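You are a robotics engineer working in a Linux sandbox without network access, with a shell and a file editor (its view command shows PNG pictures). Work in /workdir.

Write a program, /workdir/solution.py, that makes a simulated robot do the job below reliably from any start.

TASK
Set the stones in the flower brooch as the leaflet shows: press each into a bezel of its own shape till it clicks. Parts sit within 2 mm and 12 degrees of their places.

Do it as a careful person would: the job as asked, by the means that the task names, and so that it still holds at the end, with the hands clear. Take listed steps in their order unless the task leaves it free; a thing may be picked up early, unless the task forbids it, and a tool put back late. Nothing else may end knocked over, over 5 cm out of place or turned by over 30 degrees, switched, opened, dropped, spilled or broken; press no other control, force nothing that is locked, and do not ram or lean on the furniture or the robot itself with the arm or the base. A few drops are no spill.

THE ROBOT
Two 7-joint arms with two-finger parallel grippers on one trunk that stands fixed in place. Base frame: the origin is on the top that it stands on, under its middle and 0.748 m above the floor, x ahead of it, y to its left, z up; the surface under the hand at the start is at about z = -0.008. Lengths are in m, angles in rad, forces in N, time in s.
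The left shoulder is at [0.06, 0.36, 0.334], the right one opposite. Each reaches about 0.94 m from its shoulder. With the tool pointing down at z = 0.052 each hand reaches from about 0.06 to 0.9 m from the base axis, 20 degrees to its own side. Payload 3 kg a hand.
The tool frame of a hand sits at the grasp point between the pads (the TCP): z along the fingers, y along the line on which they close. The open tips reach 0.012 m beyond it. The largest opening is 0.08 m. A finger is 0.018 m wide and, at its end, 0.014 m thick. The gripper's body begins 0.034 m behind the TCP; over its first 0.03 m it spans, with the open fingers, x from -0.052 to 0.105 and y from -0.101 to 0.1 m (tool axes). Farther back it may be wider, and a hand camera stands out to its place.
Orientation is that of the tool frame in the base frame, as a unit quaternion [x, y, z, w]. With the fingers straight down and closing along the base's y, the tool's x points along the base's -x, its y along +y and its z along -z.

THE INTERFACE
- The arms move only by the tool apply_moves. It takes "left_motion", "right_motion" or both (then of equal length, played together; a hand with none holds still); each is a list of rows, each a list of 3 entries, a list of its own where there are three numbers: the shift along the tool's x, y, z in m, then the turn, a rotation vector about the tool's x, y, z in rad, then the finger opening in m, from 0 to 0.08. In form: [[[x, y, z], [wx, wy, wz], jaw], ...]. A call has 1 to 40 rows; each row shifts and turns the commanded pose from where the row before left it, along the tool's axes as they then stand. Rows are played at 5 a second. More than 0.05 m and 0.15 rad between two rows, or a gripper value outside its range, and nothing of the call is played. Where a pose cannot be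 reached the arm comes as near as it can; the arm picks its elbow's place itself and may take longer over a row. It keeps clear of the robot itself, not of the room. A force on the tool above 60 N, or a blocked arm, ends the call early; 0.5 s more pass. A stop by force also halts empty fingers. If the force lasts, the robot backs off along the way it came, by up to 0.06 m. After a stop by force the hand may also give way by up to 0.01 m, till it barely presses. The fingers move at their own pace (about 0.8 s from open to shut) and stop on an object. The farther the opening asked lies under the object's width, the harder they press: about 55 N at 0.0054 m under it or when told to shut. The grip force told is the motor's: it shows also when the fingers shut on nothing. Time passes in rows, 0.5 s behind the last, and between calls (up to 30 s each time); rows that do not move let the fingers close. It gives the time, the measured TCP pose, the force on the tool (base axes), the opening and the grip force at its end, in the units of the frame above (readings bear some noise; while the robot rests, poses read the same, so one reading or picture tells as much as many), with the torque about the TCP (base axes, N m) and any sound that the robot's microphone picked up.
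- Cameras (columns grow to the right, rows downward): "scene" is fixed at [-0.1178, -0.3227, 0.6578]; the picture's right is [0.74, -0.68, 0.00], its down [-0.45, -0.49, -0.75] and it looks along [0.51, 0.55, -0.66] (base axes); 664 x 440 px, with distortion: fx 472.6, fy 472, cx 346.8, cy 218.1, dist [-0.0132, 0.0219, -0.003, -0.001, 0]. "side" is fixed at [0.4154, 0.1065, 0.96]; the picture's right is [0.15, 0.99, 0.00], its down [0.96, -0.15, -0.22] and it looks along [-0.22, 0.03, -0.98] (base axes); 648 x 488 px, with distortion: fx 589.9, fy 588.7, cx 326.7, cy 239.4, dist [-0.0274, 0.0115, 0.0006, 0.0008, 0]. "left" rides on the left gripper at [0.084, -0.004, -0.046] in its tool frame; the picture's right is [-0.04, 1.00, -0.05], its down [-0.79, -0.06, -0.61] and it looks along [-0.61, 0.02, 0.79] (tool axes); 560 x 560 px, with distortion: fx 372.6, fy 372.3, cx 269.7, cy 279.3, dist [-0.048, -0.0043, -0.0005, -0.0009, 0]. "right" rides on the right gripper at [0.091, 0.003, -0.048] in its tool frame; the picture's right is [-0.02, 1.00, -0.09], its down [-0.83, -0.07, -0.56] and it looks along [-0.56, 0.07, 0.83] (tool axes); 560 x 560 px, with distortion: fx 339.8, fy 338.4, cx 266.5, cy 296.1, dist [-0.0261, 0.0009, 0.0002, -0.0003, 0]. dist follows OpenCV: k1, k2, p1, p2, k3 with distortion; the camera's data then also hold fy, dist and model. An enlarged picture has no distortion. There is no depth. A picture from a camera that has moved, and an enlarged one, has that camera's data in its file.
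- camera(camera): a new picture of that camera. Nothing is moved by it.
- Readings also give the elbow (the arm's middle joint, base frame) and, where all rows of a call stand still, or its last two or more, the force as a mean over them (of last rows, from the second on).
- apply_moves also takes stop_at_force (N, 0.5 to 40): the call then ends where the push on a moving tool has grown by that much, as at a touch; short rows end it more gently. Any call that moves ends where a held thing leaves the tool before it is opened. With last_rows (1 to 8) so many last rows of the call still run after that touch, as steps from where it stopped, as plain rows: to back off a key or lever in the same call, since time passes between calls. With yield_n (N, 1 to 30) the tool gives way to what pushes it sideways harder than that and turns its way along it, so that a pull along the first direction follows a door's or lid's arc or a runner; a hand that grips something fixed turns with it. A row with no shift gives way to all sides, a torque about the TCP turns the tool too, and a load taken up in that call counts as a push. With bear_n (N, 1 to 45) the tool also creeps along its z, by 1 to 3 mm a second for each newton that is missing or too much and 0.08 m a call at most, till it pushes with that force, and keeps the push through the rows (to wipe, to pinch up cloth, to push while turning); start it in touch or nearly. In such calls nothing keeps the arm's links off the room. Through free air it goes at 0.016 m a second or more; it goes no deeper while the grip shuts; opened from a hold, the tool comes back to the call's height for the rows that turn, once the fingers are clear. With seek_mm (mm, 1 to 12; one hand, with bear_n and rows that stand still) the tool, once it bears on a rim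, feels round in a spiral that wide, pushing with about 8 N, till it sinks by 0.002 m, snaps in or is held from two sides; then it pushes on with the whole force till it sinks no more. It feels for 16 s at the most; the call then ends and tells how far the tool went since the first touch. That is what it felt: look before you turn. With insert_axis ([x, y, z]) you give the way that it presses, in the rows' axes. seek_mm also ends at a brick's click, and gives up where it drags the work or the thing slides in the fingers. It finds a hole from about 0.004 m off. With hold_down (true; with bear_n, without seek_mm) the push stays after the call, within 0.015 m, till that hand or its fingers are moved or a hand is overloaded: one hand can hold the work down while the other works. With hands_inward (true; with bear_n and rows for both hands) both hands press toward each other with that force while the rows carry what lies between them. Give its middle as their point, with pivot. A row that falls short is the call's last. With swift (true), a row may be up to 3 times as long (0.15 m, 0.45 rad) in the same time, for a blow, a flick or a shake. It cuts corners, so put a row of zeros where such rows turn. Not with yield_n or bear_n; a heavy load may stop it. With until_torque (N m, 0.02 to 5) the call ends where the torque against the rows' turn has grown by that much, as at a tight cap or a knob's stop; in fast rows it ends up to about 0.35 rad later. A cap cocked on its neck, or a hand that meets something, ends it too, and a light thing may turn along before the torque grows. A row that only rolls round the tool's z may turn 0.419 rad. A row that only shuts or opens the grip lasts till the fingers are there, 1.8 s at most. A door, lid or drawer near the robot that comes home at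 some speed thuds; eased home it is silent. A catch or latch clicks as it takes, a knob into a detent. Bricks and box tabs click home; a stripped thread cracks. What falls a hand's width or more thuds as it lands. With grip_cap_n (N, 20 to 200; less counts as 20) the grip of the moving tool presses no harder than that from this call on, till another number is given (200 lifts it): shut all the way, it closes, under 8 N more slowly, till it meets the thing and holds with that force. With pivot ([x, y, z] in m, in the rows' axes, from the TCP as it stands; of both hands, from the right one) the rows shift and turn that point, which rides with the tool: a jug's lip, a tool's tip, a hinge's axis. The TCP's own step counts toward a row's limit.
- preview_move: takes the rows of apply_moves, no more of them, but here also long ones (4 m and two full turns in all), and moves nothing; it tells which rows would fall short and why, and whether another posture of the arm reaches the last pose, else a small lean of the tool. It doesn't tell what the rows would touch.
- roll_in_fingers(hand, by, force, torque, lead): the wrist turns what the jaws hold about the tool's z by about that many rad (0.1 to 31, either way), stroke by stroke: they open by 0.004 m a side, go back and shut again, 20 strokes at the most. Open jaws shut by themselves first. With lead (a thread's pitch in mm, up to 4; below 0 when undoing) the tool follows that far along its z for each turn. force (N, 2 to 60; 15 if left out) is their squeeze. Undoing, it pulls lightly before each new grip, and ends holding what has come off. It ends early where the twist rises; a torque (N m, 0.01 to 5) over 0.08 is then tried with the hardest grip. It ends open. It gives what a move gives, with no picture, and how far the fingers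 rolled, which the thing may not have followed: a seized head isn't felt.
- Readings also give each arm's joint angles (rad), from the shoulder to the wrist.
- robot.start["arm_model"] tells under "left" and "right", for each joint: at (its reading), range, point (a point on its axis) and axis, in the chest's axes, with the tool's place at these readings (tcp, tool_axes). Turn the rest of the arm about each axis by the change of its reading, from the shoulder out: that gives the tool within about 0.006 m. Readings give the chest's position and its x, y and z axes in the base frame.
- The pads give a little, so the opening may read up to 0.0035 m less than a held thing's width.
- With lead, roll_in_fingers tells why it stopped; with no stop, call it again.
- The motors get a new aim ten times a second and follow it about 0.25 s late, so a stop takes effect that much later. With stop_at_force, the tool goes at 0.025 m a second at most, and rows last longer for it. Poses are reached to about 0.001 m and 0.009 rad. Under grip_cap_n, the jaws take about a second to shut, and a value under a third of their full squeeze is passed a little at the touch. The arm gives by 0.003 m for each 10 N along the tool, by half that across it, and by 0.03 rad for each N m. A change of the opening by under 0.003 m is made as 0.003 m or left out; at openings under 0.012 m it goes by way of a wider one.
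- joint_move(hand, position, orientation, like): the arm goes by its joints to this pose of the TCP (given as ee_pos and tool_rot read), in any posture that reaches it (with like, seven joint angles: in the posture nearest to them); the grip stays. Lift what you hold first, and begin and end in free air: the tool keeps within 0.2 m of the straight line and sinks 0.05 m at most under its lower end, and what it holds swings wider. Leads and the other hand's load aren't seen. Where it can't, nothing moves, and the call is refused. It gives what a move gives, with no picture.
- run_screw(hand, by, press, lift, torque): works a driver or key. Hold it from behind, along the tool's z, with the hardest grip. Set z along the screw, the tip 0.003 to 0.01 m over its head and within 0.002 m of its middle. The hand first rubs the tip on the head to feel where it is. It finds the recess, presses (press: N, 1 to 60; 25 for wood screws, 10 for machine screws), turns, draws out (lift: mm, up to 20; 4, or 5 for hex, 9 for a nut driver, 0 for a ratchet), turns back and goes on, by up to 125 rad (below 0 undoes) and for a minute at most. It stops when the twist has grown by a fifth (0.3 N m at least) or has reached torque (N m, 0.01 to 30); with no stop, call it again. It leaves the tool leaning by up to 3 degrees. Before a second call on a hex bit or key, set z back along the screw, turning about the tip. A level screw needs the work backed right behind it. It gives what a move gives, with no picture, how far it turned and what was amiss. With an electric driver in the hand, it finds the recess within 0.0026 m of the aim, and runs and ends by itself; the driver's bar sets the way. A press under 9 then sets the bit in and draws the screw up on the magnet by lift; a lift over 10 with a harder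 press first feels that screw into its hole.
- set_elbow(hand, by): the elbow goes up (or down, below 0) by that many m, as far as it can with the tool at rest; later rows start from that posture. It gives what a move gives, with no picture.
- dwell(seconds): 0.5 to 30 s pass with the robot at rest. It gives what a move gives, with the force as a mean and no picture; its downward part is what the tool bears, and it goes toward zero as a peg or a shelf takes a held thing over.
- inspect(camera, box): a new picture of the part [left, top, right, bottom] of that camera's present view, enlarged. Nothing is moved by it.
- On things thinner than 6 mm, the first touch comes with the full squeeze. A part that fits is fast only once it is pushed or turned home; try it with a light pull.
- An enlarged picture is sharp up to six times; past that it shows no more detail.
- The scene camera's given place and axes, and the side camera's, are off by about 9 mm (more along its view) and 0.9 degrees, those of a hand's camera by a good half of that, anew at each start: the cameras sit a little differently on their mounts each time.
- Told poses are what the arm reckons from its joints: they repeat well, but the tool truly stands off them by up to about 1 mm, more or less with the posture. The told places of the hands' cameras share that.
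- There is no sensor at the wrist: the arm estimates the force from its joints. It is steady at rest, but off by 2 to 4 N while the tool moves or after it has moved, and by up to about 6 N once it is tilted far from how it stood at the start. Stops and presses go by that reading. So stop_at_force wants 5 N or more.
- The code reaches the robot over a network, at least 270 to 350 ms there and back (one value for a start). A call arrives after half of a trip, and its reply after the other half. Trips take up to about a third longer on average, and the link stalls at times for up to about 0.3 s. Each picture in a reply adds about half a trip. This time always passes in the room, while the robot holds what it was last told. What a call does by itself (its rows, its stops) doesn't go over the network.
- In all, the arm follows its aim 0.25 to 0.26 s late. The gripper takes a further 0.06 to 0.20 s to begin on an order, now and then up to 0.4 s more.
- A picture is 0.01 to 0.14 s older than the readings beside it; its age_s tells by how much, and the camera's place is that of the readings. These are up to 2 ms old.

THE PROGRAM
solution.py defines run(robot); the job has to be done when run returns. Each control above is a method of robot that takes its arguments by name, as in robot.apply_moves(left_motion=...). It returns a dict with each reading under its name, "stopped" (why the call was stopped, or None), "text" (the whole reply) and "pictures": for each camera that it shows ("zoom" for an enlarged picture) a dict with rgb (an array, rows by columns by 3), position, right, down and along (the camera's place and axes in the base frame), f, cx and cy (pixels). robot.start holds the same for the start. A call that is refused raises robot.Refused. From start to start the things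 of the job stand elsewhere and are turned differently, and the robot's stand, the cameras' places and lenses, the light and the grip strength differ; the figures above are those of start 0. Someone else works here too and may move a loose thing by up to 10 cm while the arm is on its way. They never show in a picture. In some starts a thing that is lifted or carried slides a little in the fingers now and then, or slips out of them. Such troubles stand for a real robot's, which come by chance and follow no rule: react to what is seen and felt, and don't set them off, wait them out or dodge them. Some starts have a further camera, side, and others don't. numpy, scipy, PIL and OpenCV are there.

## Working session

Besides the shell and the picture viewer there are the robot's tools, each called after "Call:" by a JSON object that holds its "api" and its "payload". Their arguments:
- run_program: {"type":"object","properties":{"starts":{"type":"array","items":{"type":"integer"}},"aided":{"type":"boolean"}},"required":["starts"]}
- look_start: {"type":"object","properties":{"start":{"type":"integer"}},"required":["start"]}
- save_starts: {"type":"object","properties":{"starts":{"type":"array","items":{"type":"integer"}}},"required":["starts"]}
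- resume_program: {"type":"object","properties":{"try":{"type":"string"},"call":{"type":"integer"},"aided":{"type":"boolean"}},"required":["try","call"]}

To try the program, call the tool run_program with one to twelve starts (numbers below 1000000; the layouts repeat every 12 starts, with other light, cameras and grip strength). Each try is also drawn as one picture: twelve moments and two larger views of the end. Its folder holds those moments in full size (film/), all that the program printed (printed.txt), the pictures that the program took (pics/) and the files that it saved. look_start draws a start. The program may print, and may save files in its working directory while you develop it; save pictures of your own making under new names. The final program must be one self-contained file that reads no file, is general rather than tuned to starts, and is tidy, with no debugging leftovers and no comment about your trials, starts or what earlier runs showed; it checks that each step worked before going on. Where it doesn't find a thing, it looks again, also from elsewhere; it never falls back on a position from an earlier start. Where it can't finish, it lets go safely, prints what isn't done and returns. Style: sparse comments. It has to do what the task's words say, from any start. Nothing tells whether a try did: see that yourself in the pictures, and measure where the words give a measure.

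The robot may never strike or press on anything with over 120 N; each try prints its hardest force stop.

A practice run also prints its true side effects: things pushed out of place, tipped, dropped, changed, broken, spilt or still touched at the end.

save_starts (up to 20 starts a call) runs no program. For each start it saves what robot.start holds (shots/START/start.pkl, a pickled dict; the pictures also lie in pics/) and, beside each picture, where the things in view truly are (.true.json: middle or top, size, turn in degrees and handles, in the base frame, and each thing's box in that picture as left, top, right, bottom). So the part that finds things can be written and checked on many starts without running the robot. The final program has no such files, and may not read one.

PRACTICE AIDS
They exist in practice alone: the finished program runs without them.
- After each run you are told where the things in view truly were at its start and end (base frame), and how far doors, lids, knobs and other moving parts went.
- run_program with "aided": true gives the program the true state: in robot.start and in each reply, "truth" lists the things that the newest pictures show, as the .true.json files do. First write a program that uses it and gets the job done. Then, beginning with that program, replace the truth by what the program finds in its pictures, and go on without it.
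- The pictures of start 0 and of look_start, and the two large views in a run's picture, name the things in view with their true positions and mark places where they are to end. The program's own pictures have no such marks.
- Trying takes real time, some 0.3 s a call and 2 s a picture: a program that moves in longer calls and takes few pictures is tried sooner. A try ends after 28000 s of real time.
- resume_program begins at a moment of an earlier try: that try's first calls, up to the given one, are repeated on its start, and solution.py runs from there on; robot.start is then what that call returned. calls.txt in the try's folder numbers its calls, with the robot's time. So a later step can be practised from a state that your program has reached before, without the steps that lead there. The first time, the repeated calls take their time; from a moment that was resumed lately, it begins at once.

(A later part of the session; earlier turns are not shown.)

View /workdir/tmp/leaflets042.png

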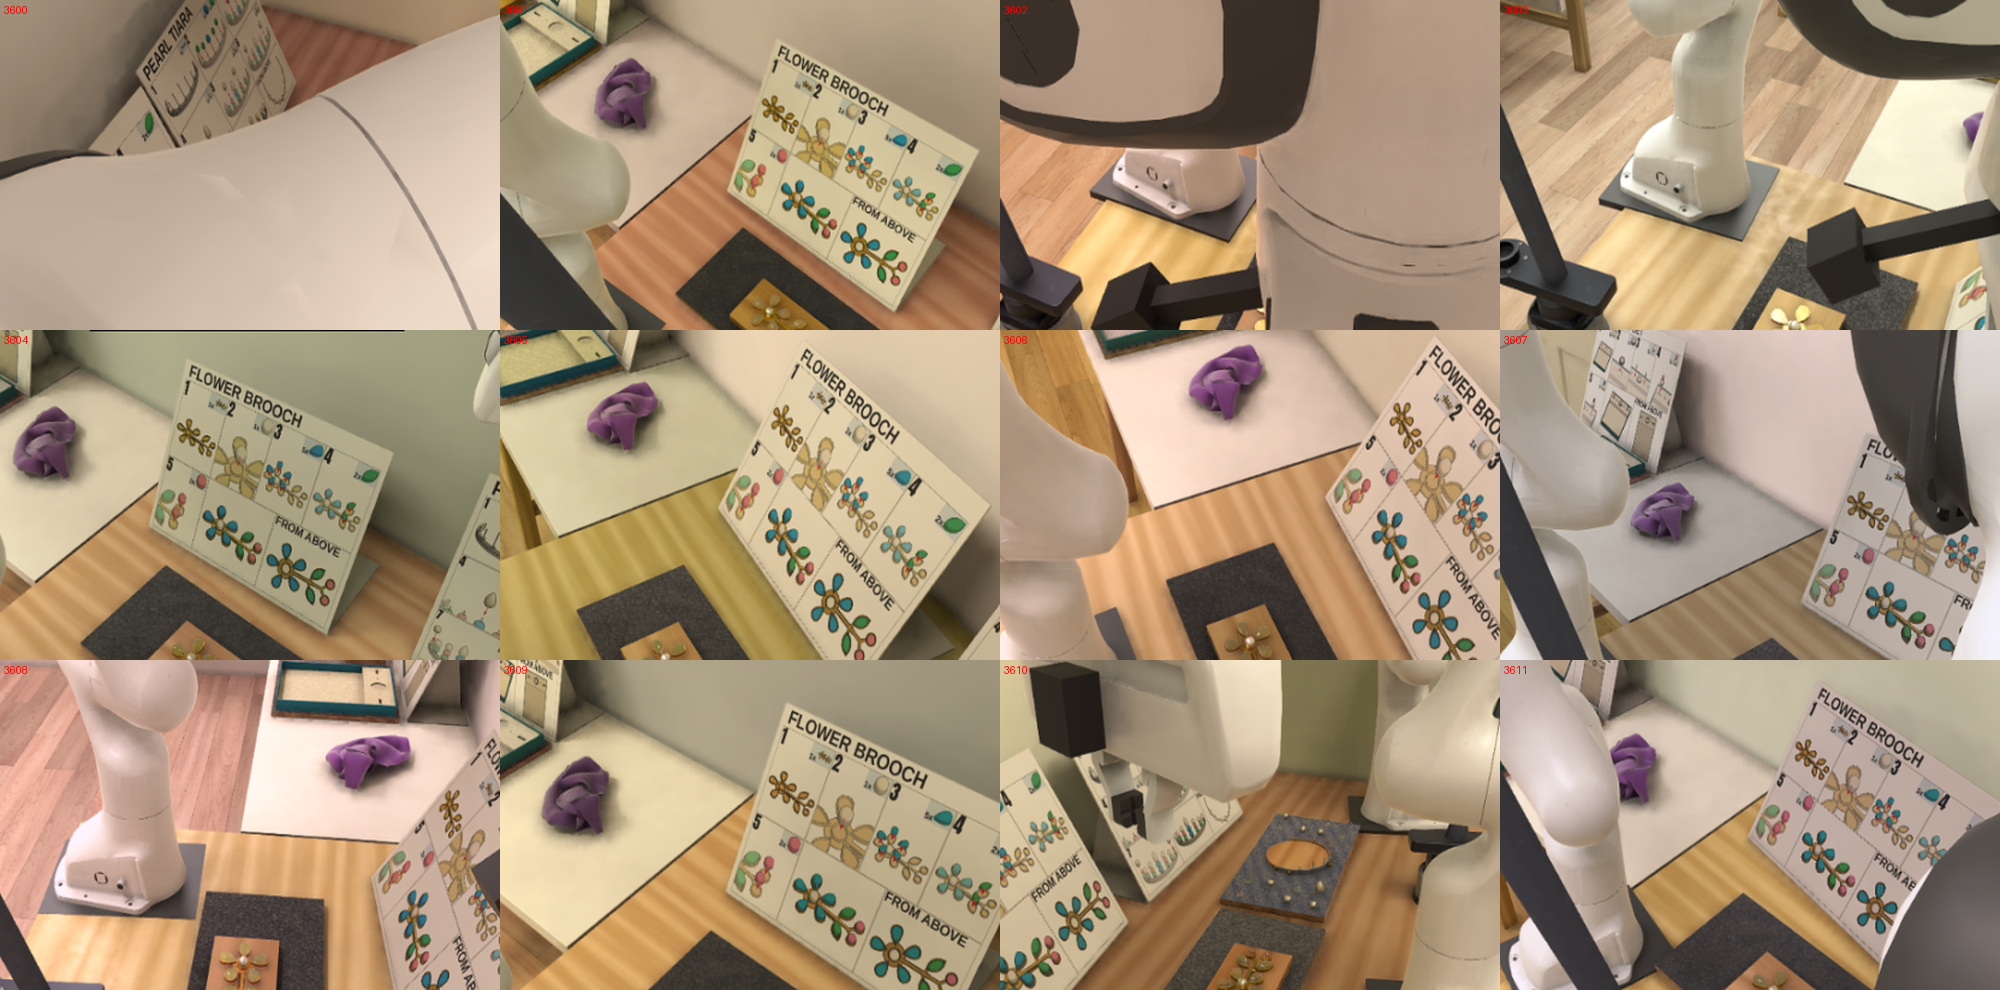

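Call:
{"api": "run_program", "payload": {"starts": [120000,231121,342242,453363,564484,675605,786726,897847,908960,19077,27190,38315], "aided": false}}

```text
start 120000: the program ran to its end; ended at 712 s after 458 calls; force stops 0; side effects: none; picture: runs/043_start120000/film.png
truly, at the start (base frame, m): blue petal stone middle [0.447, 0.024, -0.003], turned -119.0 degrees; blue petal stone middle [0.103, 0.241, -0.003], turned -159.0 degrees; blue petal stone middle [0.351, -0.029, 0.009], turned -164.0 degrees; blue petal stone middle [0.418, 0.073, -0.003], turned -164.0 degrees; blue petal stone middle [0.349, 0.188, 0.009], turned 92.0 degrees; green leaf stone middle [0.356, 0.083, 0.009], turned -124.0 degrees; green leaf stone middle [0.365, 0.276, 0.009], turned -146.0 degrees; pink bud stone middle [0.218, 0.045, 0.009], turned 146.0 degrees; pink bud stone middle [0.107, -0.045, -0.003], turned -47.0 degrees; brooch pearl middle [0.215, 0.204, 0.011], turned -60.0 degrees; leaflet middle [0.579, 0.139, 0.127], turned -87.0 degrees; pink tiara crystal middle [0.389, -0.178, 0.008], turned -46.0 degrees; leaflet middle [0.648, -0.316, 0.127], turned -81.0 degrees; green tiara crystal middle [0.393, -0.226, 0.008], turned -66.0 degrees; round tiara pearl middle [0.349, -0.23, 0.009], turned -86.0 degrees; round tiara pearl middle [0.303, -0.189, 0.009], turned -86.0 degrees
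truly, at the end (base frame, m): blue petal stone middle [0.263, 0.118, 0.026], turned 59.0 degrees; blue petal stone middle [0.251, 0.147, 0.026], turned -14.0 degrees; blue petal stone middle [0.301, 0.15, 0.026], turned -157.0 degrees; blue petal stone middle [0.275, 0.166, 0.026], turned -85.0 degrees; blue petal stone middle [0.293, 0.121, 0.026], turned 129.0 degrees; green leaf stone middle [0.299, 0.085, 0.026], turned 144.0 degrees; green leaf stone middle [0.263, 0.082, 0.026], turned -136.0 degrees; pink bud stone middle [0.296, 0.059, 0.026], turned -176.0 degrees; pink bud stone middle [0.269, 0.057, 0.026], turned -56.0 degrees; brooch pearl middle [0.277, 0.141, 0.028], turned -84.0 degrees; leaflet middle [0.648, -0.316, 0.127], turned -81.0 degrees; purple cloth middle [0.423, 0.726, 0.015], its own corners [[0.414, 0.737, -0.008], [0.392, 0.629, 0.004], [0.386, 0.68, 0.048], [0.488, 0.845, -0.008]], 26% lying open; green tiara crystal middle [0.393, -0.226, 0.008], turned -66.0 degrees; pink tiara crystal middle [0.389, -0.178, 0.008], turned -46.0 degrees; round tiara pearl middle [0.349, -0.23, 0.009], turned -86.0 degrees
all stones are set

start 231121: the program ran to its end; ended at 713 s after 452 calls; force stops 0; side effects: none; picture: runs/043_start231121/film.png
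truly, at the start (base frame, m): blue petal stone middle [0.351, 0.158, 0.015], turned -39.0 degrees; blue petal stone middle [0.139, 0.19, 0.004], turned 51.0 degrees; blue petal stone middle [0.316, -0.072, 0.015], turned -95.0 degrees; blue petal stone middle [0.123, -0.084, 0.004], turned -60.0 degrees; blue petal stone middle [0.146, 0.108, 0.004], turned -90.0 degrees; green leaf stone middle [0.095, 0.069, 0.004], turned -114.0 degrees; green leaf stone middle [0.386, -0.054, 0.004], turned -92.0 degrees; pink bud stone middle [0.365, 0.014, 0.015], turned -142.0 degrees; pink bud stone middle [0.333, 0.261, 0.015], turned -16.0 degrees; brooch pearl middle [0.269, 0.326, 0.005], turned -172.0 degrees; leaflet middle [0.523, 0.131, 0.127], turned -96.0 degrees; pink tiara crystal middle [0.322, -0.168, 0.015], turned -56.0 degrees; purple cloth middle [0.51, 0.686, 0.022], its own corners [[0.502, 0.698, -0.001], [0.463, 0.595, 0.011], [0.465, 0.647, 0.055], [0.594, 0.792, -0.001]], 26% lying open; green tiara crystal middle [0.318, -0.216, 0.015], turned -76.0 degrees; leaflet middle [0.56, -0.42, 0.127], turned -92.0 degrees; round tiara pearl middle [0.273, -0.212, 0.016], turned -96.0 degrees
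truly, at the end (base frame, m): blue petal stone middle [0.245, 0.122, 0.03], turned -23.0 degrees; blue petal stone middle [0.279, 0.093, 0.03], turned 120.0 degrees; blue petal stone middle [0.269, 0.136, 0.03], turned -96.0 degrees; blue petal stone middle [0.251, 0.095, 0.03], turned 49.0 degrees; blue petal stone middle [0.29, 0.118, 0.03], turned -168.0 degrees; green leaf stone middle [0.278, 0.06, 0.03], turned 134.0 degrees; green leaf stone middle [0.245, 0.063, 0.03], turned -146.0 degrees; pink bud stone middle [0.272, 0.037, 0.03], turned -95.0 degrees; pink bud stone middle [0.247, 0.039, 0.03], turned 24.0 degrees; brooch pearl middle [0.266, 0.113, 0.032], turned -143.0 degrees; leaflet middle [0.56, -0.42, 0.127], turned -92.0 degrees; purple cloth middle [0.51, 0.686, 0.022], its own corners [[0.502, 0.698, -0.001], [0.463, 0.595, 0.011], [0.465, 0.647, 0.055], [0.594, 0.792, -0.001]], 26% lying open; green tiara crystal middle [0.318, -0.216, 0.015], turned -76.0 degrees; pink tiara crystal middle [0.322, -0.168, 0.015], turned -56.0 degrees
all stones are set

start 342242: the program ran to its end; ended at 578 s after 362 calls; force stops 0; side effects: none; picture: runs/043_start342242/film.png
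truly, at the start (base frame, m): blue petal stone middle [0.23, 0.081, 0.012], turned 5.0 degrees; blue petal stone middle [0.365, 0.25, 0.012], turned -140.0 degrees; blue petal stone middle [0.396, 0.046, 0.012], turned 40.0 degrees; blue petal stone middle [0.173, 0.034, 0.0], turned 23.0 degrees; blue petal stone middle [0.403, 0.24, 0.012], turned 159.0 degrees; green leaf stone middle [0.078, 0.103, 0.0], turned -107.0 degrees; green leaf stone middle [0.37, 0.164, 0.012], turned -169.0 degrees; pink bud stone middle [0.065, 0.209, 0.0], turned 35.0 degrees; pink bud stone middle [0.163, 0.188, 0.0], turned -154.0 degrees; brooch pearl middle [0.33, 0.387, 0.001], turned 2.0 degrees; leaflet middle [0.632, 0.162, 0.125], turned -85.0 degrees; leaflet middle [0.656, -0.285, 0.125], turned -78.0 degrees; pink tiara crystal middle [0.393, -0.138, 0.011], turned -38.0 degrees; green tiara crystal middle [0.403, -0.184, 0.011], turned -58.0 degrees; round tiara pearl middle [0.361, -0.194, 0.012], turned -78.0 degrees; brooch frame middle [0.295, 0.118, 0.02], turned -87.0 degrees
truly, at the end (base frame, m): blue petal stone middle [0.28, 0.121, 0.028], turned 59.0 degrees; blue petal stone middle [0.316, 0.151, 0.028], turned -159.0 degrees; blue petal stone middle [0.309, 0.123, 0.028], turned 129.0 degrees; blue petal stone middle [0.269, 0.148, 0.028], turned -14.0 degrees; blue petal stone middle [0.291, 0.167, 0.028], turned -86.0 degrees; green leaf stone middle [0.279, 0.087, 0.028], turned -136.0 degrees; green leaf stone middle [0.314, 0.089, 0.028], turned 144.0 degrees; pink bud stone middle [0.286, 0.063, 0.028], turned -147.0 degrees; pink bud stone middle [0.311, 0.064, 0.028], turned -176.0 degrees; brooch pearl middle [0.293, 0.142, 0.029], turned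 6.0 degrees; leaflet middle [0.656, -0.285, 0.125], turned -78.0 degrees; purple cloth middle [0.433, 0.727, 0.018], its own corners [[0.423, 0.737, -0.005], [0.403, 0.629, 0.007], [0.395, 0.681, 0.051], [0.497, 0.846, -0.005]], 26% lying open; green tiara crystal middle [0.403, -0.184, 0.011], turned -58.0 degrees; round tiara pearl middle [0.361, -0.194, 0.012], turned -78.0 degrees; pink tiara crystal middle [0.393, -0.138, 0.011], turned -38.0 degrees; blue project board middle [0.367, -0.312, 0.004], turned -78.0 degrees
all stones are set

start 453363: the program ran to its end; ended at 627 s after 443 calls; force stops 0; side effects: none; picture: runs/043_start453363/film.png
truly, at the start (base frame, m): blue petal stone middle [0.208, -0.054, 0.015], turned -48.0 degrees; blue petal stone middle [0.206, 0.219, 0.002], turned -53.0 degrees; blue petal stone middle [0.423, 0.212, 0.015], turned -19.0 degrees; blue petal stone middle [0.295, -0.076, 0.015], turned -161.0 degrees; blue petal stone middle [0.115, 0.099, 0.002], turned 146.0 degrees; green leaf stone middle [0.342, -0.092, 0.015], turned 109.0 degrees; green leaf stone middle [0.086, 0.146, 0.002], turned 140.0 degrees; pink bud stone middle [0.397, 0.229, 0.015], turned 141.0 degrees; pink bud stone middle [0.437, 0.057, 0.002], turned -27.0 degrees; brooch pearl middle [0.2, 0.139, 0.004], turned -48.0 degrees; leaflet middle [0.572, 0.077, 0.132], turned -93.0 degrees; purple cloth middle [0.519, 0.686, 0.02], its own corners [[0.511, 0.697, -0.003], [0.474, 0.594, 0.009], [0.475, 0.646, 0.053], [0.6, 0.794, -0.003]], 26% lying open; pink tiara crystal middle [0.387, -0.185, 0.013], turned -54.0 degrees; brooch frame middle [0.29, 0.078, 0.024], turned -95.0 degrees; leaflet middle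 [0.603, -0.365, 0.132], turned -94.0 degrees; black project board middle [0.31, 0.077, 0.01], turned -95.0 degrees
truly, at the end (base frame, m): blue petal stone middle [0.294, 0.129, 0.032], turned -96.0 degrees; blue petal stone middle [0.268, 0.114, 0.032], turned -23.0 degrees; blue petal stone middle [0.275, 0.084, 0.032], turned 49.0 degrees; blue petal stone middle [0.318, 0.109, 0.032], turned -168.0 degrees; blue petal stone middle [0.306, 0.081, 0.032], turned 121.0 degrees; green leaf stone middle [0.305, 0.045, 0.032], turned 134.0 degrees; green leaf stone middle [0.269, 0.048, 0.032], turned 35.0 degrees; pink bud stone middle [0.298, 0.02, 0.032], turned 144.0 degrees; pink bud stone middle [0.271, 0.022, 0.032], turned 115.0 degrees; brooch pearl middle [0.292, 0.103, 0.033], turned -53.0 degrees; leaflet middle [0.603, -0.365, 0.132], turned -94.0 degrees; green tiara crystal middle [0.383, -0.232, 0.013], turned -74.0 degrees; pink tiara crystal middle [0.387, -0.185, 0.013], turned -54.0 degrees; purple cloth middle [0.519, 0.686, 0.02], its own corners [[0.511, 0.697, -0.003], [0.474, 0.594, 0.009], [0.475, 0.646, 0.053], [0.6, 0.794, -0.003]], 26% lying open; round tiara pearl middle [0.34, -0.23, 0.014], turned -94.0 degrees
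pearl: no stone shows where one was expected
all stones are set

start 564484: the program ran to its end; ended at 664 s after 412 calls; force stops 0; side effects: none; picture: runs/043_start564484/film.png
truly, at the start (base frame, m): blue petal stone middle [0.186, 0.172, -0.003], turned -63.0 degrees; blue petal stone middle [0.431, 0.159, 0.01], turned 98.0 degrees; blue petal stone middle [0.491, -0.101, -0.003], turned -33.0 degrees; blue petal stone middle [0.164, 0.009, -0.003], turned 55.0 degrees; blue petal stone middle [0.411, -0.039, 0.01], turned 114.0 degrees; green leaf stone middle [0.475, 0.161, -0.003], turned -113.0 degrees; green leaf stone middle [0.189, 0.093, -0.003], turned -68.0 degrees; pink bud stone middle [0.452, 0.023, -0.003], turned -115.0 degrees; pink bud stone middle [0.425, 0.117, 0.01], turned 26.0 degrees; brooch pearl middle [0.421, 0.248, 0.011], turned -137.0 degrees; leaflet middle [0.606, 0.185, 0.121], turned -96.0 degrees; leaflet middle [0.599, -0.361, 0.121], turned -95.0 degrees; brooch frame middle [0.315, 0.124, 0.019], turned -98.0 degrees; black project board middle [0.336, 0.123, 0.005], turned -98.0 degrees; pink tiara crystal middle [0.369, -0.158, 0.008], turned -62.0 degrees; green tiara crystal middle [0.359, -0.207, 0.008], turned -82.0 degrees
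truly, at the end (base frame, m): blue petal stone middle [0.322, 0.176, 0.026], turned -98.0 degrees; blue petal stone middle [0.344, 0.155, 0.026], turned -170.0 degrees; blue petal stone middle [0.295, 0.162, 0.026], turned -27.0 degrees; blue petal stone middle [0.3, 0.132, 0.026], turned 46.0 degrees; blue petal stone middle [0.331, 0.127, 0.026], turned 117.0 degrees; green leaf stone middle [0.292, 0.096, 0.026], turned -147.0 degrees; green leaf stone middle [0.328, 0.091, 0.026], turned -47.0 degrees; pink bud stone middle [0.293, 0.07, 0.026], turned 22.0 degrees; pink bud stone middle [0.32, 0.066, 0.026], turned 51.0 degrees; brooch pearl middle [0.318, 0.15, 0.028], turned -146.0 degrees; leaflet middle [0.599, -0.361, 0.121], turned -95.0 degrees; green tiara crystal middle [0.359, -0.207, 0.008], turned -82.0 degrees; pink tiara crystal middle [0.369, -0.158, 0.008], turned -62.0 degrees
petal: no stone shows where one was expected
all stones are set

start 675605: the program ran to its end; ended at 994 s after 590 calls; force stops 0; side effects: none; picture: runs/043_start675605/film.png
truly, at the start (base frame, m): blue petal stone middle [0.49, 0.156, 0.005], turned -98.0 degrees; blue petal stone middle [0.279, 0.549, 0.005], turned -173.0 degrees; blue petal stone middle [0.446, 0.057, 0.005], turned -116.0 degrees; blue petal stone middle [0.23, 0.426, 0.005], turned 123.0 degrees; blue petal stone middle [0.319, 0.087, 0.005], turned 140.0 degrees; green leaf stone middle [0.165, 0.237, 0.005], turned 45.0 degrees; green leaf stone middle [0.483, 0.429, 0.017], turned -163.0 degrees; pink bud stone middle [0.22, 0.283, 0.005], turned 169.0 degrees; pink bud stone middle [0.256, 0.385, 0.005], turned 168.0 degrees; brooch pearl middle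 [0.385, 0.378, 0.018], turned -59.0 degrees; leaflet middle [0.675, 0.282, 0.135], turned -107.0 degrees; pink tiara crystal middle [0.376, 0.025, 0.017], turned -63.0 degrees; green tiara crystal middle [0.365, -0.024, 0.017], turned -83.0 degrees; leaflet middle [0.596, -0.207, 0.135], turned -103.0 degrees; round tiara pearl middle [0.32, -0.014, 0.018], turned -103.0 degrees; brooch frame middle [0.347, 0.292, 0.025], turned -103.0 degrees
truly, at the end (base frame, m): blue petal stone middle [0.332, 0.325, 0.032], turned -31.0 degrees; blue petal stone middle [0.362, 0.29, 0.032], turned 113.0 degrees; blue petal stone middle [0.358, 0.336, 0.032], turned -104.0 degrees; blue petal stone middle [0.377, 0.315, 0.032], turned -175.0 degrees; blue petal stone middle [0.334, 0.297, 0.032], turned 41.0 degrees; green leaf stone middle [0.324, 0.265, 0.032], turned -154.0 degrees; green leaf stone middle [0.357, 0.257, 0.032], turned 127.0 degrees; pink bud stone middle [0.347, 0.234, 0.032], turned 138.0 degrees; pink bud stone middle [0.323, 0.24, 0.032], turned -164.0 degrees; brooch pearl middle [0.352, 0.312, 0.033], turned -19.0 degrees; leaflet middle [0.596, -0.207, 0.135], turned -103.0 degrees; large blue tiara crystal middle [0.317, -0.261, 0.018], turned -43.0 degrees
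petal: no stone shows where one was expected
petal: no stone shows where one was expected
petal: no stone shows where one was expected
bud: the stone is no longer under the hand
bud: no stone shows where one was expected
all stones are set

start 786726: the program ran to its end; ended at 660 s after 422 calls; force stops 0; side effects: none; picture: runs/043_start786726/film.png
truly, at the start (base frame, m): blue petal stone middle [0.491, 0.199, -0.002], turned -37.0 degrees; blue petal stone middle [0.196, 0.34, -0.002], turned 137.0 degrees; blue petal stone middle [0.25, 0.181, 0.009], turned -164.0 degrees; blue petal stone middle [0.429, 0.366, 0.009], turned -143.0 degrees; blue petal stone middle [0.479, 0.125, -0.002], turned -8.0 degrees; green leaf stone middle [0.493, 0.244, -0.002], turned -9.0 degrees; green leaf stone middle [0.362, 0.164, 0.009], turned 44.0 degrees; pink bud stone middle [0.178, 0.2, -0.002], turned 160.0 degrees; pink bud stone middle [0.088, 0.153, -0.002], turned 80.0 degrees; brooch pearl middle [0.488, 0.295, -0.001], turned -37.0 degrees; pink tiara crystal middle [0.335, -0.008, 0.009], turned -43.0 degrees; leaflet middle [0.636, -0.202, 0.128], turned -90.0 degrees; green tiara crystal middle [0.341, -0.057, 0.009], turned -63.0 degrees; leaflet middle [0.653, 0.286, 0.128], turned -96.0 degrees; round tiara pearl middle [0.296, -0.063, 0.01], turned -83.0 degrees; round tiara pearl middle [0.247, -0.023, 0.01], turned -83.0 degrees
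truly, at the end (base frame, m): blue petal stone middle [0.333, 0.269, 0.025], turned 125.0 degrees; blue petal stone middle [0.32, 0.314, 0.025], turned -92.0 degrees; blue petal stone middle [0.296, 0.298, 0.025], turned -19.0 degrees; blue petal stone middle [0.343, 0.296, 0.025], turned -164.0 degrees; blue petal stone middle [0.304, 0.27, 0.025], turned 52.0 degrees; green leaf stone middle [0.335, 0.234, 0.025], turned 137.0 degrees; green leaf stone middle [0.3, 0.236, 0.025], turned 38.0 degrees; pink bud stone middle [0.304, 0.211, 0.025], turned 148.0 degrees; pink bud stone middle [0.33, 0.21, 0.025], turned 28.0 degrees; brooch pearl middle [0.32, 0.289, 0.027], turned -8.0 degrees; leaflet middle [0.636, -0.202, 0.128], turned -90.0 degrees; large blue tiara crystal middle [0.376, -0.295, 0.01], turned -23.0 degrees
all stones are set

start 897847: the program ran to its end; ended at 617 s after 404 calls; force stops 0; side effects: none; picture: runs/043_start897847/film.png
truly, at the start (base frame, m): blue petal stone middle [0.096, 0.111, 0.002], turned -175.0 degrees; blue petal stone middle [0.017, 0.148, 0.002], turned 80.0 degrees; blue petal stone middle [0.354, 0.056, 0.014], turned -157.0 degrees; blue petal stone middle [0.291, 0.275, 0.002], turned -6.0 degrees; blue petal stone middle [0.11, 0.157, 0.002], turned -89.0 degrees; green leaf stone middle [0.387, 0.016, 0.014], turned 9.0 degrees; green leaf stone middle [0.368, 0.14, 0.014], turned 85.0 degrees; pink bud stone middle [0.462, 0.231, 0.002], turned -4.0 degrees; pink bud stone middle [0.357, -0.068, 0.014], turned -82.0 degrees; brooch pearl middle [0.151, 0.125, 0.003], turned 140.0 degrees; leaflet middle [0.611, 0.101, 0.129], turned -86.0 degrees; pink tiara crystal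 middle [0.446, -0.233, 0.014], turned -70.0 degrees; round tiara pearl middle [0.36, -0.206, 0.015], turned -110.0 degrees; round tiara pearl middle [0.316, -0.186, 0.015], turned -110.0 degrees; brooch frame middle [0.277, 0.07, 0.022], turned -90.0 degrees; round tiara pearl middle [0.386, -0.264, 0.015], turned -110.0 degrees
truly, at the end (base frame, m): blue petal stone middle [0.292, 0.074, 0.029], turned 126.0 degrees; blue petal stone middle [0.264, 0.074, 0.029], turned 54.0 degrees; blue petal stone middle [0.278, 0.117, 0.029], turned -91.0 degrees; blue petal stone middle [0.255, 0.101, 0.029], turned -18.0 degrees; blue petal stone middle [0.301, 0.101, 0.029], turned -161.0 degrees; green leaf stone middle [0.261, 0.041, 0.029], turned 39.0 degrees; green leaf stone middle [0.294, 0.041, 0.029], turned 140.0 degrees; pink bud stone middle [0.265, 0.018, 0.029], turned 119.0 degrees; pink bud stone middle [0.29, 0.017, 0.029], turned -60.0 degrees; brooch pearl middle [0.278, 0.093, 0.03], turned 109.0 degrees; leaflet middle [0.631, -0.336, 0.129], turned -89.0 degrees; pink tiara crystal middle [0.446, -0.233, 0.014], turned -70.0 degrees; purple cloth middle [0.453, 0.703, 0.02], its own corners [[0.444, 0.714, -0.002], [0.417, 0.608, 0.009], [0.413, 0.66, 0.053], [0.525, 0.818, -0.002]], 26% lying open; green tiara crystal middle [0.429, -0.28, 0.014], turned -90.0 degrees; round tiara pearl middle [0.386, -0.264, 0.015], turned -110.0 degrees; round tiara pearl middle [0.36, -0.206, 0.015], turned -110.0 degrees
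petal: the stone is no longer under the hand
petal: no stone shows where one was expected
all stones are set

start 908960: the program ran to its end; ended at 535 s after 350 calls; force stops 0; side effects: none; picture: runs/043_start908960/film.png
truly, at the start (base frame, m): blue petal stone middle [0.354, 0.114, 0.017], turned -46.0 degrees; blue petal stone middle [0.293, 0.285, 0.017], turned -175.0 degrees; blue petal stone middle [0.32, 0.214, 0.017], turned 53.0 degrees; blue petal stone middle [0.187, -0.059, 0.017], turned 148.0 degrees; blue petal stone middle [0.087, 0.197, 0.005], turned 107.0 degrees; green leaf stone middle [0.168, 0.124, 0.017], turned -42.0 degrees; green leaf stone middle [0.225, -0.037, 0.017], turned 110.0 degrees; pink bud stone middle [0.098, 0.063, 0.005], turned -43.0 degrees; pink bud stone middle [0.265, -0.089, 0.005], turned 166.0 degrees; brooch pearl middle [0.305, 0.04, 0.018], turned -55.0 degrees; leaflet middle [0.55, 0.17, 0.128], turned -88.0 degrees; pink tiara crystal middle [0.309, -0.143, 0.016], turned -53.0 degrees; leaflet middle [0.565, -0.355, 0.128], turned -94.0 degrees; green tiara crystal middle [0.307, -0.191, 0.016], turned -73.0 degrees; round tiara pearl middle [0.263, -0.189, 0.017], turned -93.0 degrees; round tiara pearl middle [0.223, -0.143, 0.017], turned -93.0 degrees
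truly, at the end (base frame, m): blue petal stone middle [0.218, 0.152, 0.032], turned -20.0 degrees; blue petal stone middle [0.265, 0.15, 0.032], turned -165.0 degrees; blue petal stone middle [0.226, 0.124, 0.032], turned 51.0 degrees; blue petal stone middle [0.255, 0.123, 0.032], turned 122.0 degrees; blue petal stone middle [0.242, 0.168, 0.032], turned -92.0 degrees; green leaf stone middle [0.222, 0.091, 0.032], turned 38.0 degrees; green leaf stone middle [0.256, 0.089, 0.032], turned 137.0 degrees; pink bud stone middle [0.25, 0.065, 0.032], turned -93.0 degrees; pink bud stone middle [0.225, 0.066, 0.032], turned -152.0 degrees; brooch pearl middle [0.241, 0.143, 0.034], turned -57.0 degrees; leaflet middle [0.565, -0.355, 0.128], turned -94.0 degrees; purple cloth middle [0.462, 0.72, 0.023], its own corners [[0.453, 0.731, 0.0], [0.419, 0.627, 0.012], [0.418, 0.679, 0.056], [0.541, 0.83, 0.0]], 26% lying open
all stones are set

start 19077: the program ran to its end; ended at 848 s after 520 calls; force stops 0; side effects: none; picture: runs/043_start19077/film.png
truly, at the start (base frame, m): blue petal stone middle [0.379, 0.054, 0.014], turned 122.0 degrees; blue petal stone middle [0.49, 0.163, 0.001], turned 46.0 degrees; blue petal stone middle [0.466, 0.067, 0.001], turned 26.0 degrees; blue petal stone middle [0.424, 0.008, 0.014], turned 76.0 degrees; blue petal stone middle [0.328, 0.209, 0.014], turned 9.0 degrees; green leaf stone middle [0.484, 0.12, 0.001], turned 136.0 degrees; green leaf stone middle [0.193, 0.255, 0.001], turned 17.0 degrees; pink bud stone middle [0.393, 0.0, 0.014], turned 41.0 degrees; pink bud stone middle [0.397, 0.148, 0.014], turned 22.0 degrees; brooch pearl middle [0.458, 0.259, 0.016], turned 168.0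 degrees; leaflet middle [0.622, 0.094, 0.131], turned -99.0 degrees; pink tiara crystal middle [0.368, -0.157, 0.012], turned -58.0 degrees; brooch frame middle [0.319, 0.105, 0.023], turned -98.0 degrees; green tiara crystal middle [0.362, -0.204, 0.012], turned -78.0 degrees; black project board middle [0.34, 0.104, 0.01], turned -98.0 degrees; round tiara pearl middle [0.283, -0.15, 0.013], turned -98.0 degrees
truly, at the end (base frame, m): blue petal stone middle [0.335, 0.109, 0.031], turned 117.0 degrees; blue petal stone middle [0.326, 0.158, 0.031], turned -97.0 degrees; blue petal stone middle [0.305, 0.113, 0.031], turned 47.0 degrees; blue petal stone middle [0.349, 0.137, 0.031], turned -170.0 degrees; blue petal stone middle [0.299, 0.143, 0.031], turned -26.0 degrees; green leaf stone middle [0.333, 0.072, 0.031], turned 133.0 degrees; green leaf stone middle [0.297, 0.077, 0.031], turned 33.0 degrees; pink bud stone middle [0.325, 0.047, 0.031], turned -8.0 degrees; pink bud stone middle [0.298, 0.05, 0.031], turned -7.0 degrees; brooch pearl middle [0.323, 0.132, 0.032], turned 161.0 degrees; leaflet middle [0.575, -0.367, 0.131], turned -91.0 degrees; green tiara crystal middle [0.362, -0.204, 0.012], turned -78.0 degrees; pink tiara crystal middle [0.368, -0.157, 0.012], turned -58.0 degrees; round tiara pearl middle [0.319, -0.199, 0.013], turned -98.0 degrees
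petal: the stone is no longer under the hand
petal: no stone shows where one was expected
all stones are set

start 27190: the program ran to its end; ended at 687 s after 434 calls; force stops 0; side effects: none; picture: runs/043_start27190/film.png
truly, at the start (base frame, m): blue petal stone middle [0.28, 0.397, 0.01], turned 148.0 degrees; blue petal stone middle [0.392, 0.561, -0.002], turned -68.0 degrees; blue petal stone middle [0.344, 0.147, 0.01], turned -32.0 degrees; blue petal stone middle [0.459, 0.334, 0.01], turned 103.0 degrees; blue petal stone middle [0.263, 0.235, 0.01], turned 91.0 degrees; green leaf stone middle [0.405, 0.471, 0.01], turned 75.0 degrees; green leaf stone middle [0.182, 0.158, -0.002], turned 109.0 degrees; pink bud stone middle [0.381, 0.395, 0.01], turned 159.0 degrees; pink bud stone middle [0.484, 0.188, -0.002], turned 3.0 degrees; brooch pearl middle [0.273, 0.334, 0.011], turned -177.0 degrees; brooch frame middle [0.338, 0.306, 0.018], turned -104.0 degrees; black project board middle [0.357, 0.303, 0.006], turned -104.0 degrees; pink tiara crystal middle [0.376, 0.051, 0.01], turned -62.0 degrees; leaflet middle [0.569, -0.153, 0.129], turned -108.0 degrees; leaflet middle [0.706, 0.336, 0.129], turned -102.0 degrees; green tiara crystal middle [0.366, 0.002, 0.01], turned -82.0 degrees
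truly, at the end (base frame, m): blue petal stone middle [0.323, 0.342, 0.026], turned -33.0 degrees; blue petal stone middle [0.349, 0.353, 0.026], turned -104.0 degrees; blue petal stone middle [0.325, 0.314, 0.026], turned 40.0 degrees; blue petal stone middle [0.368, 0.331, 0.026], turned -176.0 degrees; blue petal stone middle [0.353, 0.307, 0.026], turned 112.0 degrees; green leaf stone middle [0.347, 0.274, 0.026], turned -53.0 degrees; green leaf stone middle [0.314, 0.282, 0.026], turned 27.0 degrees; pink bud stone middle [0.337, 0.251, 0.026], turned 46.0 degrees; pink bud stone middle [0.313, 0.257, 0.026], turned 106.0 degrees; brooch pearl middle [0.343, 0.33, 0.027], turned 170.0 degrees; leaflet middle [0.569, -0.153, 0.129], turned -108.0 degrees
petal: no stone shows where one was expected
all stones are set

start 38315: the program ran to its end; ended at 720 s after 444 calls; force stops 0; side effects: none; picture: runs/043_start38315/film.png
truly, at the start (base frame, m): blue petal stone middle [0.303, -0.044, 0.015], turned -75.0 degrees; blue petal stone middle [0.07, 0.053, 0.002], turned -15.0 degrees; blue petal stone middle [0.367, -0.06, 0.015], turned 85.0 degrees; blue petal stone middle [0.283, 0.241, 0.015], turned 29.0 degrees; blue petal stone middle [0.112, 0.19, 0.002], turned -67.0 degrees; green leaf stone middle [0.229, -0.11, 0.015], turned 178.0 degrees; green leaf stone middle [0.338, 0.11, 0.015], turned 50.0 degrees; pink bud stone middle [0.345, 0.083, 0.015], turned 87.0 degrees; pink bud stone middle [0.218, 0.223, 0.015], turned -105.0 degrees; brooch pearl middle [0.3, 0.337, 0.003], turned -128.0 degrees; leaflet middle [0.682, -0.258, 0.129], turned -77.0 degrees; leaflet middle [0.525, 0.229, 0.129], turned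 -87.0 degrees; pink tiara crystal middle [0.405, -0.165, 0.012], turned -32.0 degrees; green tiara crystal middle [0.42, -0.211, 0.012], turned -52.0 degrees
truly, at the end (base frame, m): blue petal stone middle [0.233, 0.131, 0.032], turned -77.0 degrees; blue petal stone middle [0.262, 0.118, 0.032], turned -149.0 degrees; blue petal stone middle [0.259, 0.086, 0.032], turned 139.0 degrees; blue petal stone middle [0.211, 0.107, 0.032], turned -5.0 degrees; blue petal stone middle [0.228, 0.079, 0.032], turned 67.0 degrees; green leaf stone middle [0.27, 0.05, 0.032], turned 153.0 degrees; green leaf stone middle [0.233, 0.042, 0.032], turned 52.0 degrees; pink bud stone middle [0.271, 0.023, 0.032], turned 133.0 degrees; pink bud stone middle [0.244, 0.017, 0.032], turned -47.0 degrees; brooch pearl middle [0.239, 0.104, 0.034], turned 150.0 degrees; leaflet middle [0.682, -0.258, 0.129], turned -77.0 degrees; purple cloth middle [0.291, 0.721, 0.019], its own corners [[0.28, 0.73, -0.003], [0.276, 0.621, 0.008], [0.261, 0.67, 0.052], [0.337, 0.849, -0.003]], 26% lying open; green tiara crystal middle [0.42, -0.211, 0.012], turned -52.0 degrees; round tiara pearl middle [0.378, -0.226, 0.013], turned -72.0 degrees; pink tiara crystal middle [0.405, -0.165, 0.012], turned -32.0 degrees; green tiara crystal middle [0.332, -0.24, 0.012], turned -32.0 degrees
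all stones are set
```

```bash
cd /workdir && cat > tmp/end043.txt <<'EOF'
120000 263 118 26 59, 251 147 26 -14, 301 150 26 -157, 275 166 26 -85, 293 121 26 129, 299 85 26 144, 263 82 26 -136, 296 59 26 -176, 269 57 26 -56, 277 141 28 -84
231121 245 122 30 -23, 279 93 30 120, 269 136 30 -96, 251 95 30 49, 290 118 30 -168, 278 60 30 134, 245 63 30 -146, 272 37 30 -95, 247 39 30 24, 266 113 32 -143
342242 280 121 28 59, 316 151 28 -159, 309 123 28 129, 269 148 28 -14, 291 167 28 -86, 279 87 28 -136, 314 89 28 144, 286 63 28 -147, 311 64 28 -176, 293 142 29 6
453363 294 129 32 -96, 268 114 32 -23, 275 84 32 49, 318 109 32 -168, 306 81 32 121, 305 45 32 134, 269 48 32 35, 298 20 32 144, 271 22 32 115, 292 103 33 -53
564484 322 176 26 -98, 344 155 26 -170, 295 162 26 -27, 300 132 26 46, 331 127 26 117, 292 96 26 -147, 328 91 26 -47, 293 70 26 22, 320 66 26 51, 318 150 28 -146
675605 332 325 32 -31, 362 290 32 113, 358 336 32 -104, 377 315 32 -175, 334 297 32 41, 324 265 32 -154, 357 257 32 127, 347 234 32 138, 323 240 32 -164, 352 312 33 -19
786726 333 269 25 125, 320 314 25 -92, 296 298 25 -19, 343 296 25 -164, 304 270 25 52, 335 234 25 137, 300 236 25 38, 304 211 25 148, 330 210 25 28, 320 289 27 -8
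897847 292 74 29 126, 264 74 29 54, 278 117 29 -91, 255 101 29 -18, 301 101 29 -161, 261 41 29 39, 294 41 29 140, 265 18 29 119, 290 17 29 -60, 278 93 30 109
908960 218 152 32 -20, 265 150 32 -165, 226 124 32 51, 255 123 32 122, 242 168 32 -92, 222 91 32 38, 256 89 32 137, 250 65 32 -93, 225 66 32 -152, 241 143 34 -57
19077 335 109 31 117, 326 158 31 -97, 305 113 31 47, 349 137 31 -170, 299 143 31 -26, 333 72 31 133, 297 77 31 33, 325 47 31 -8, 298 50 31 -7, 323 132 32 161
27190 323 342 26 -33, 349 353 26 -104, 325 314 26 40, 368 331 26 -176, 353 307 26 112, 347 274 26 -53, 314 282 26 27, 337 251 26 46, 313 257 26 106, 343 330 27 170
38315 233 131 32 -77, 262 118 32 -149, 259 86 32 139, 211 107 32 -5, 228 79 32 67, 270 50 32 153, 233 42 32 52, 271 23 32 133, 244 17 32 -47, 239 104 34 150
EOF
python dev/endchk.py tmp/end043.txt; cmp solution.py tmp/final_v3.py && cmp solution.py runs/043_start38315/solution.py && echo unchanged; cat runs/04[23]_*/printed.txt | sed 's/^[a-z]*: //' | sort | uniq -c; echo "tries with a stone not where expected:"; grep -l -E "no stone shows|no longer under" runs/04[23]_*/printed.txt | wc -l; ls runs/042_start3604/pics | wc -l
```

```text
120000 scale 1.035 max xy 0.6 mm  max turn 1.1 deg  z spread 0 mm  pearl +2  centre 278,116 yaw -86
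231121 scale 0.940 max xy 0.6 mm  max turn 0.6 deg  z spread 0 mm  pearl +2  centre 264,90 yaw -95
342242 scale 0.985 max xy 0.6 mm  max turn 1.1 deg  z spread 0 mm  pearl +1  centre 295,118 yaw -86
453363 scale 1.036 max xy 0.6 mm  max turn 0.8 deg  z spread 0 mm  pearl +1  centre 290,79 yaw -95
564484 scale 1.041 max xy 0.5 mm  max turn 1.2 deg  z spread 0 mm  pearl +2  centre 315,126 yaw -98
675605 scale 0.967 max xy 0.7 mm  max turn 0.9 deg  z spread 0 mm  pearl +1  centre 347,290 yaw -103
786726 scale 0.987 max xy 0.7 mm  max turn 1.1 deg  z spread 0 mm  pearl +2  centre 319,266 yaw -92
897847 scale 0.950 max xy 0.6 mm  max turn 1.4 deg  z spread 0 mm  pearl +1  centre 278,71 yaw -90
908960 scale 0.975 max xy 0.5 mm  max turn 1.5 deg  z spread 0 mm  pearl +2  centre 240,120 yaw -93
19077 scale 1.051 max xy 0.5 mm  max turn 1.4 deg  z spread 0 mm  pearl +1  centre 319,107 yaw -98
27190 scale 0.969 max xy 0.7 mm  max turn 1.2 deg  z spread 0 mm  pearl +1  centre 338,307 yaw -104
38315 scale 1.082 max xy 0.7 mm  max turn 0.5 deg  z spread 0 mm  pearl +2  centre 244,79 yaw -77
unchanged
     24 all stones are set
      1 no bezel is in reach
     15 no stone shows where one was expected
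      1 the stone has shifted in the fingers
      4 the stone is no longer under the hand
tries with a stone not where expected:
10
302
```

View /workdir/runs/043_start675605/film.png

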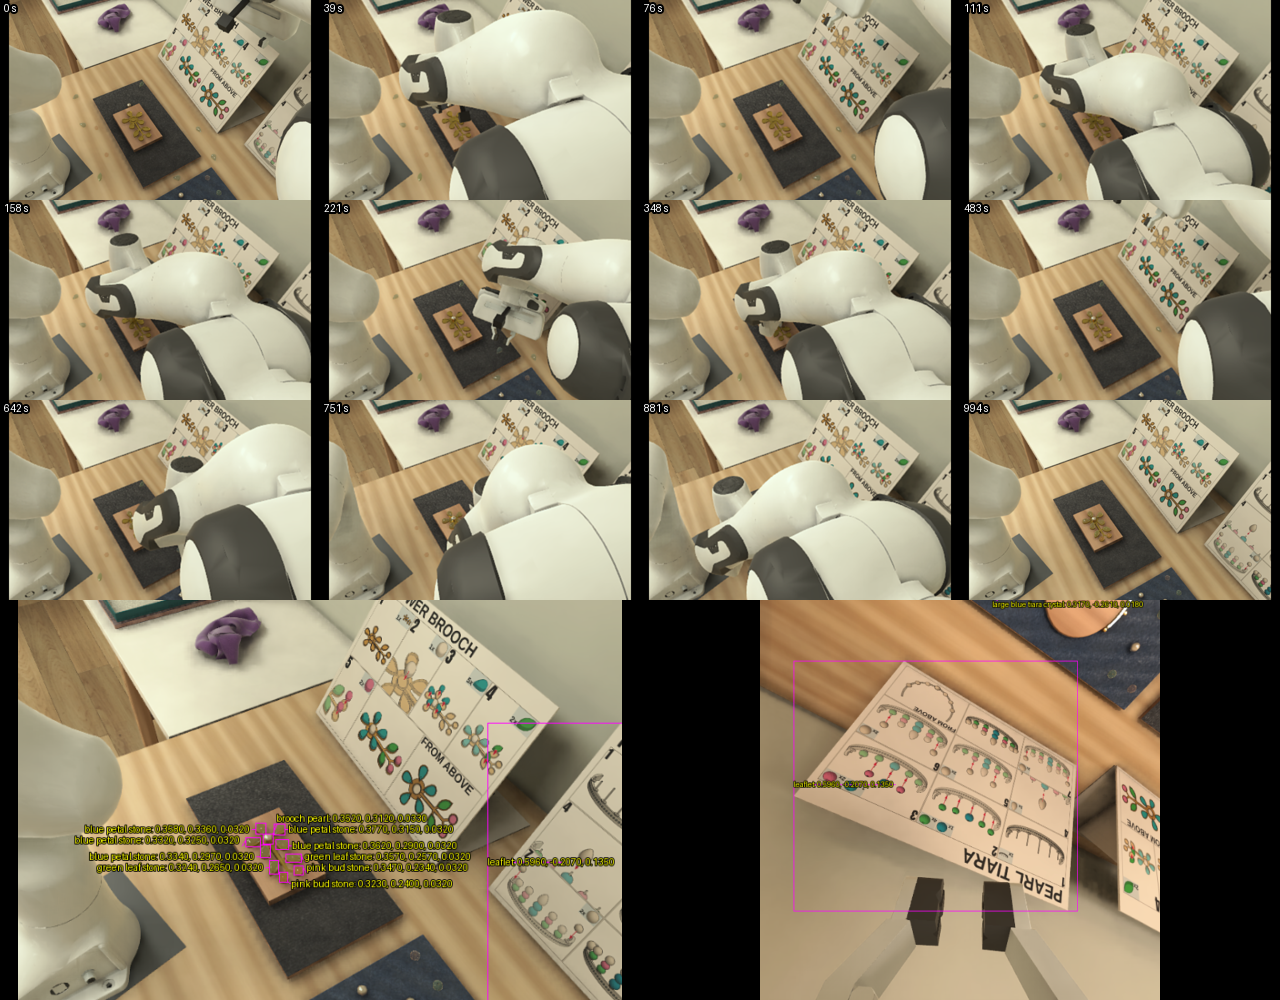

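```bash
cd /workdir && cmp solution.py runs/042_start3600/solution.py && cmp solution.py runs/043_start38315/solution.py && echo "solution.py is the tested version"
```

```text
solution.py is the tested version
```

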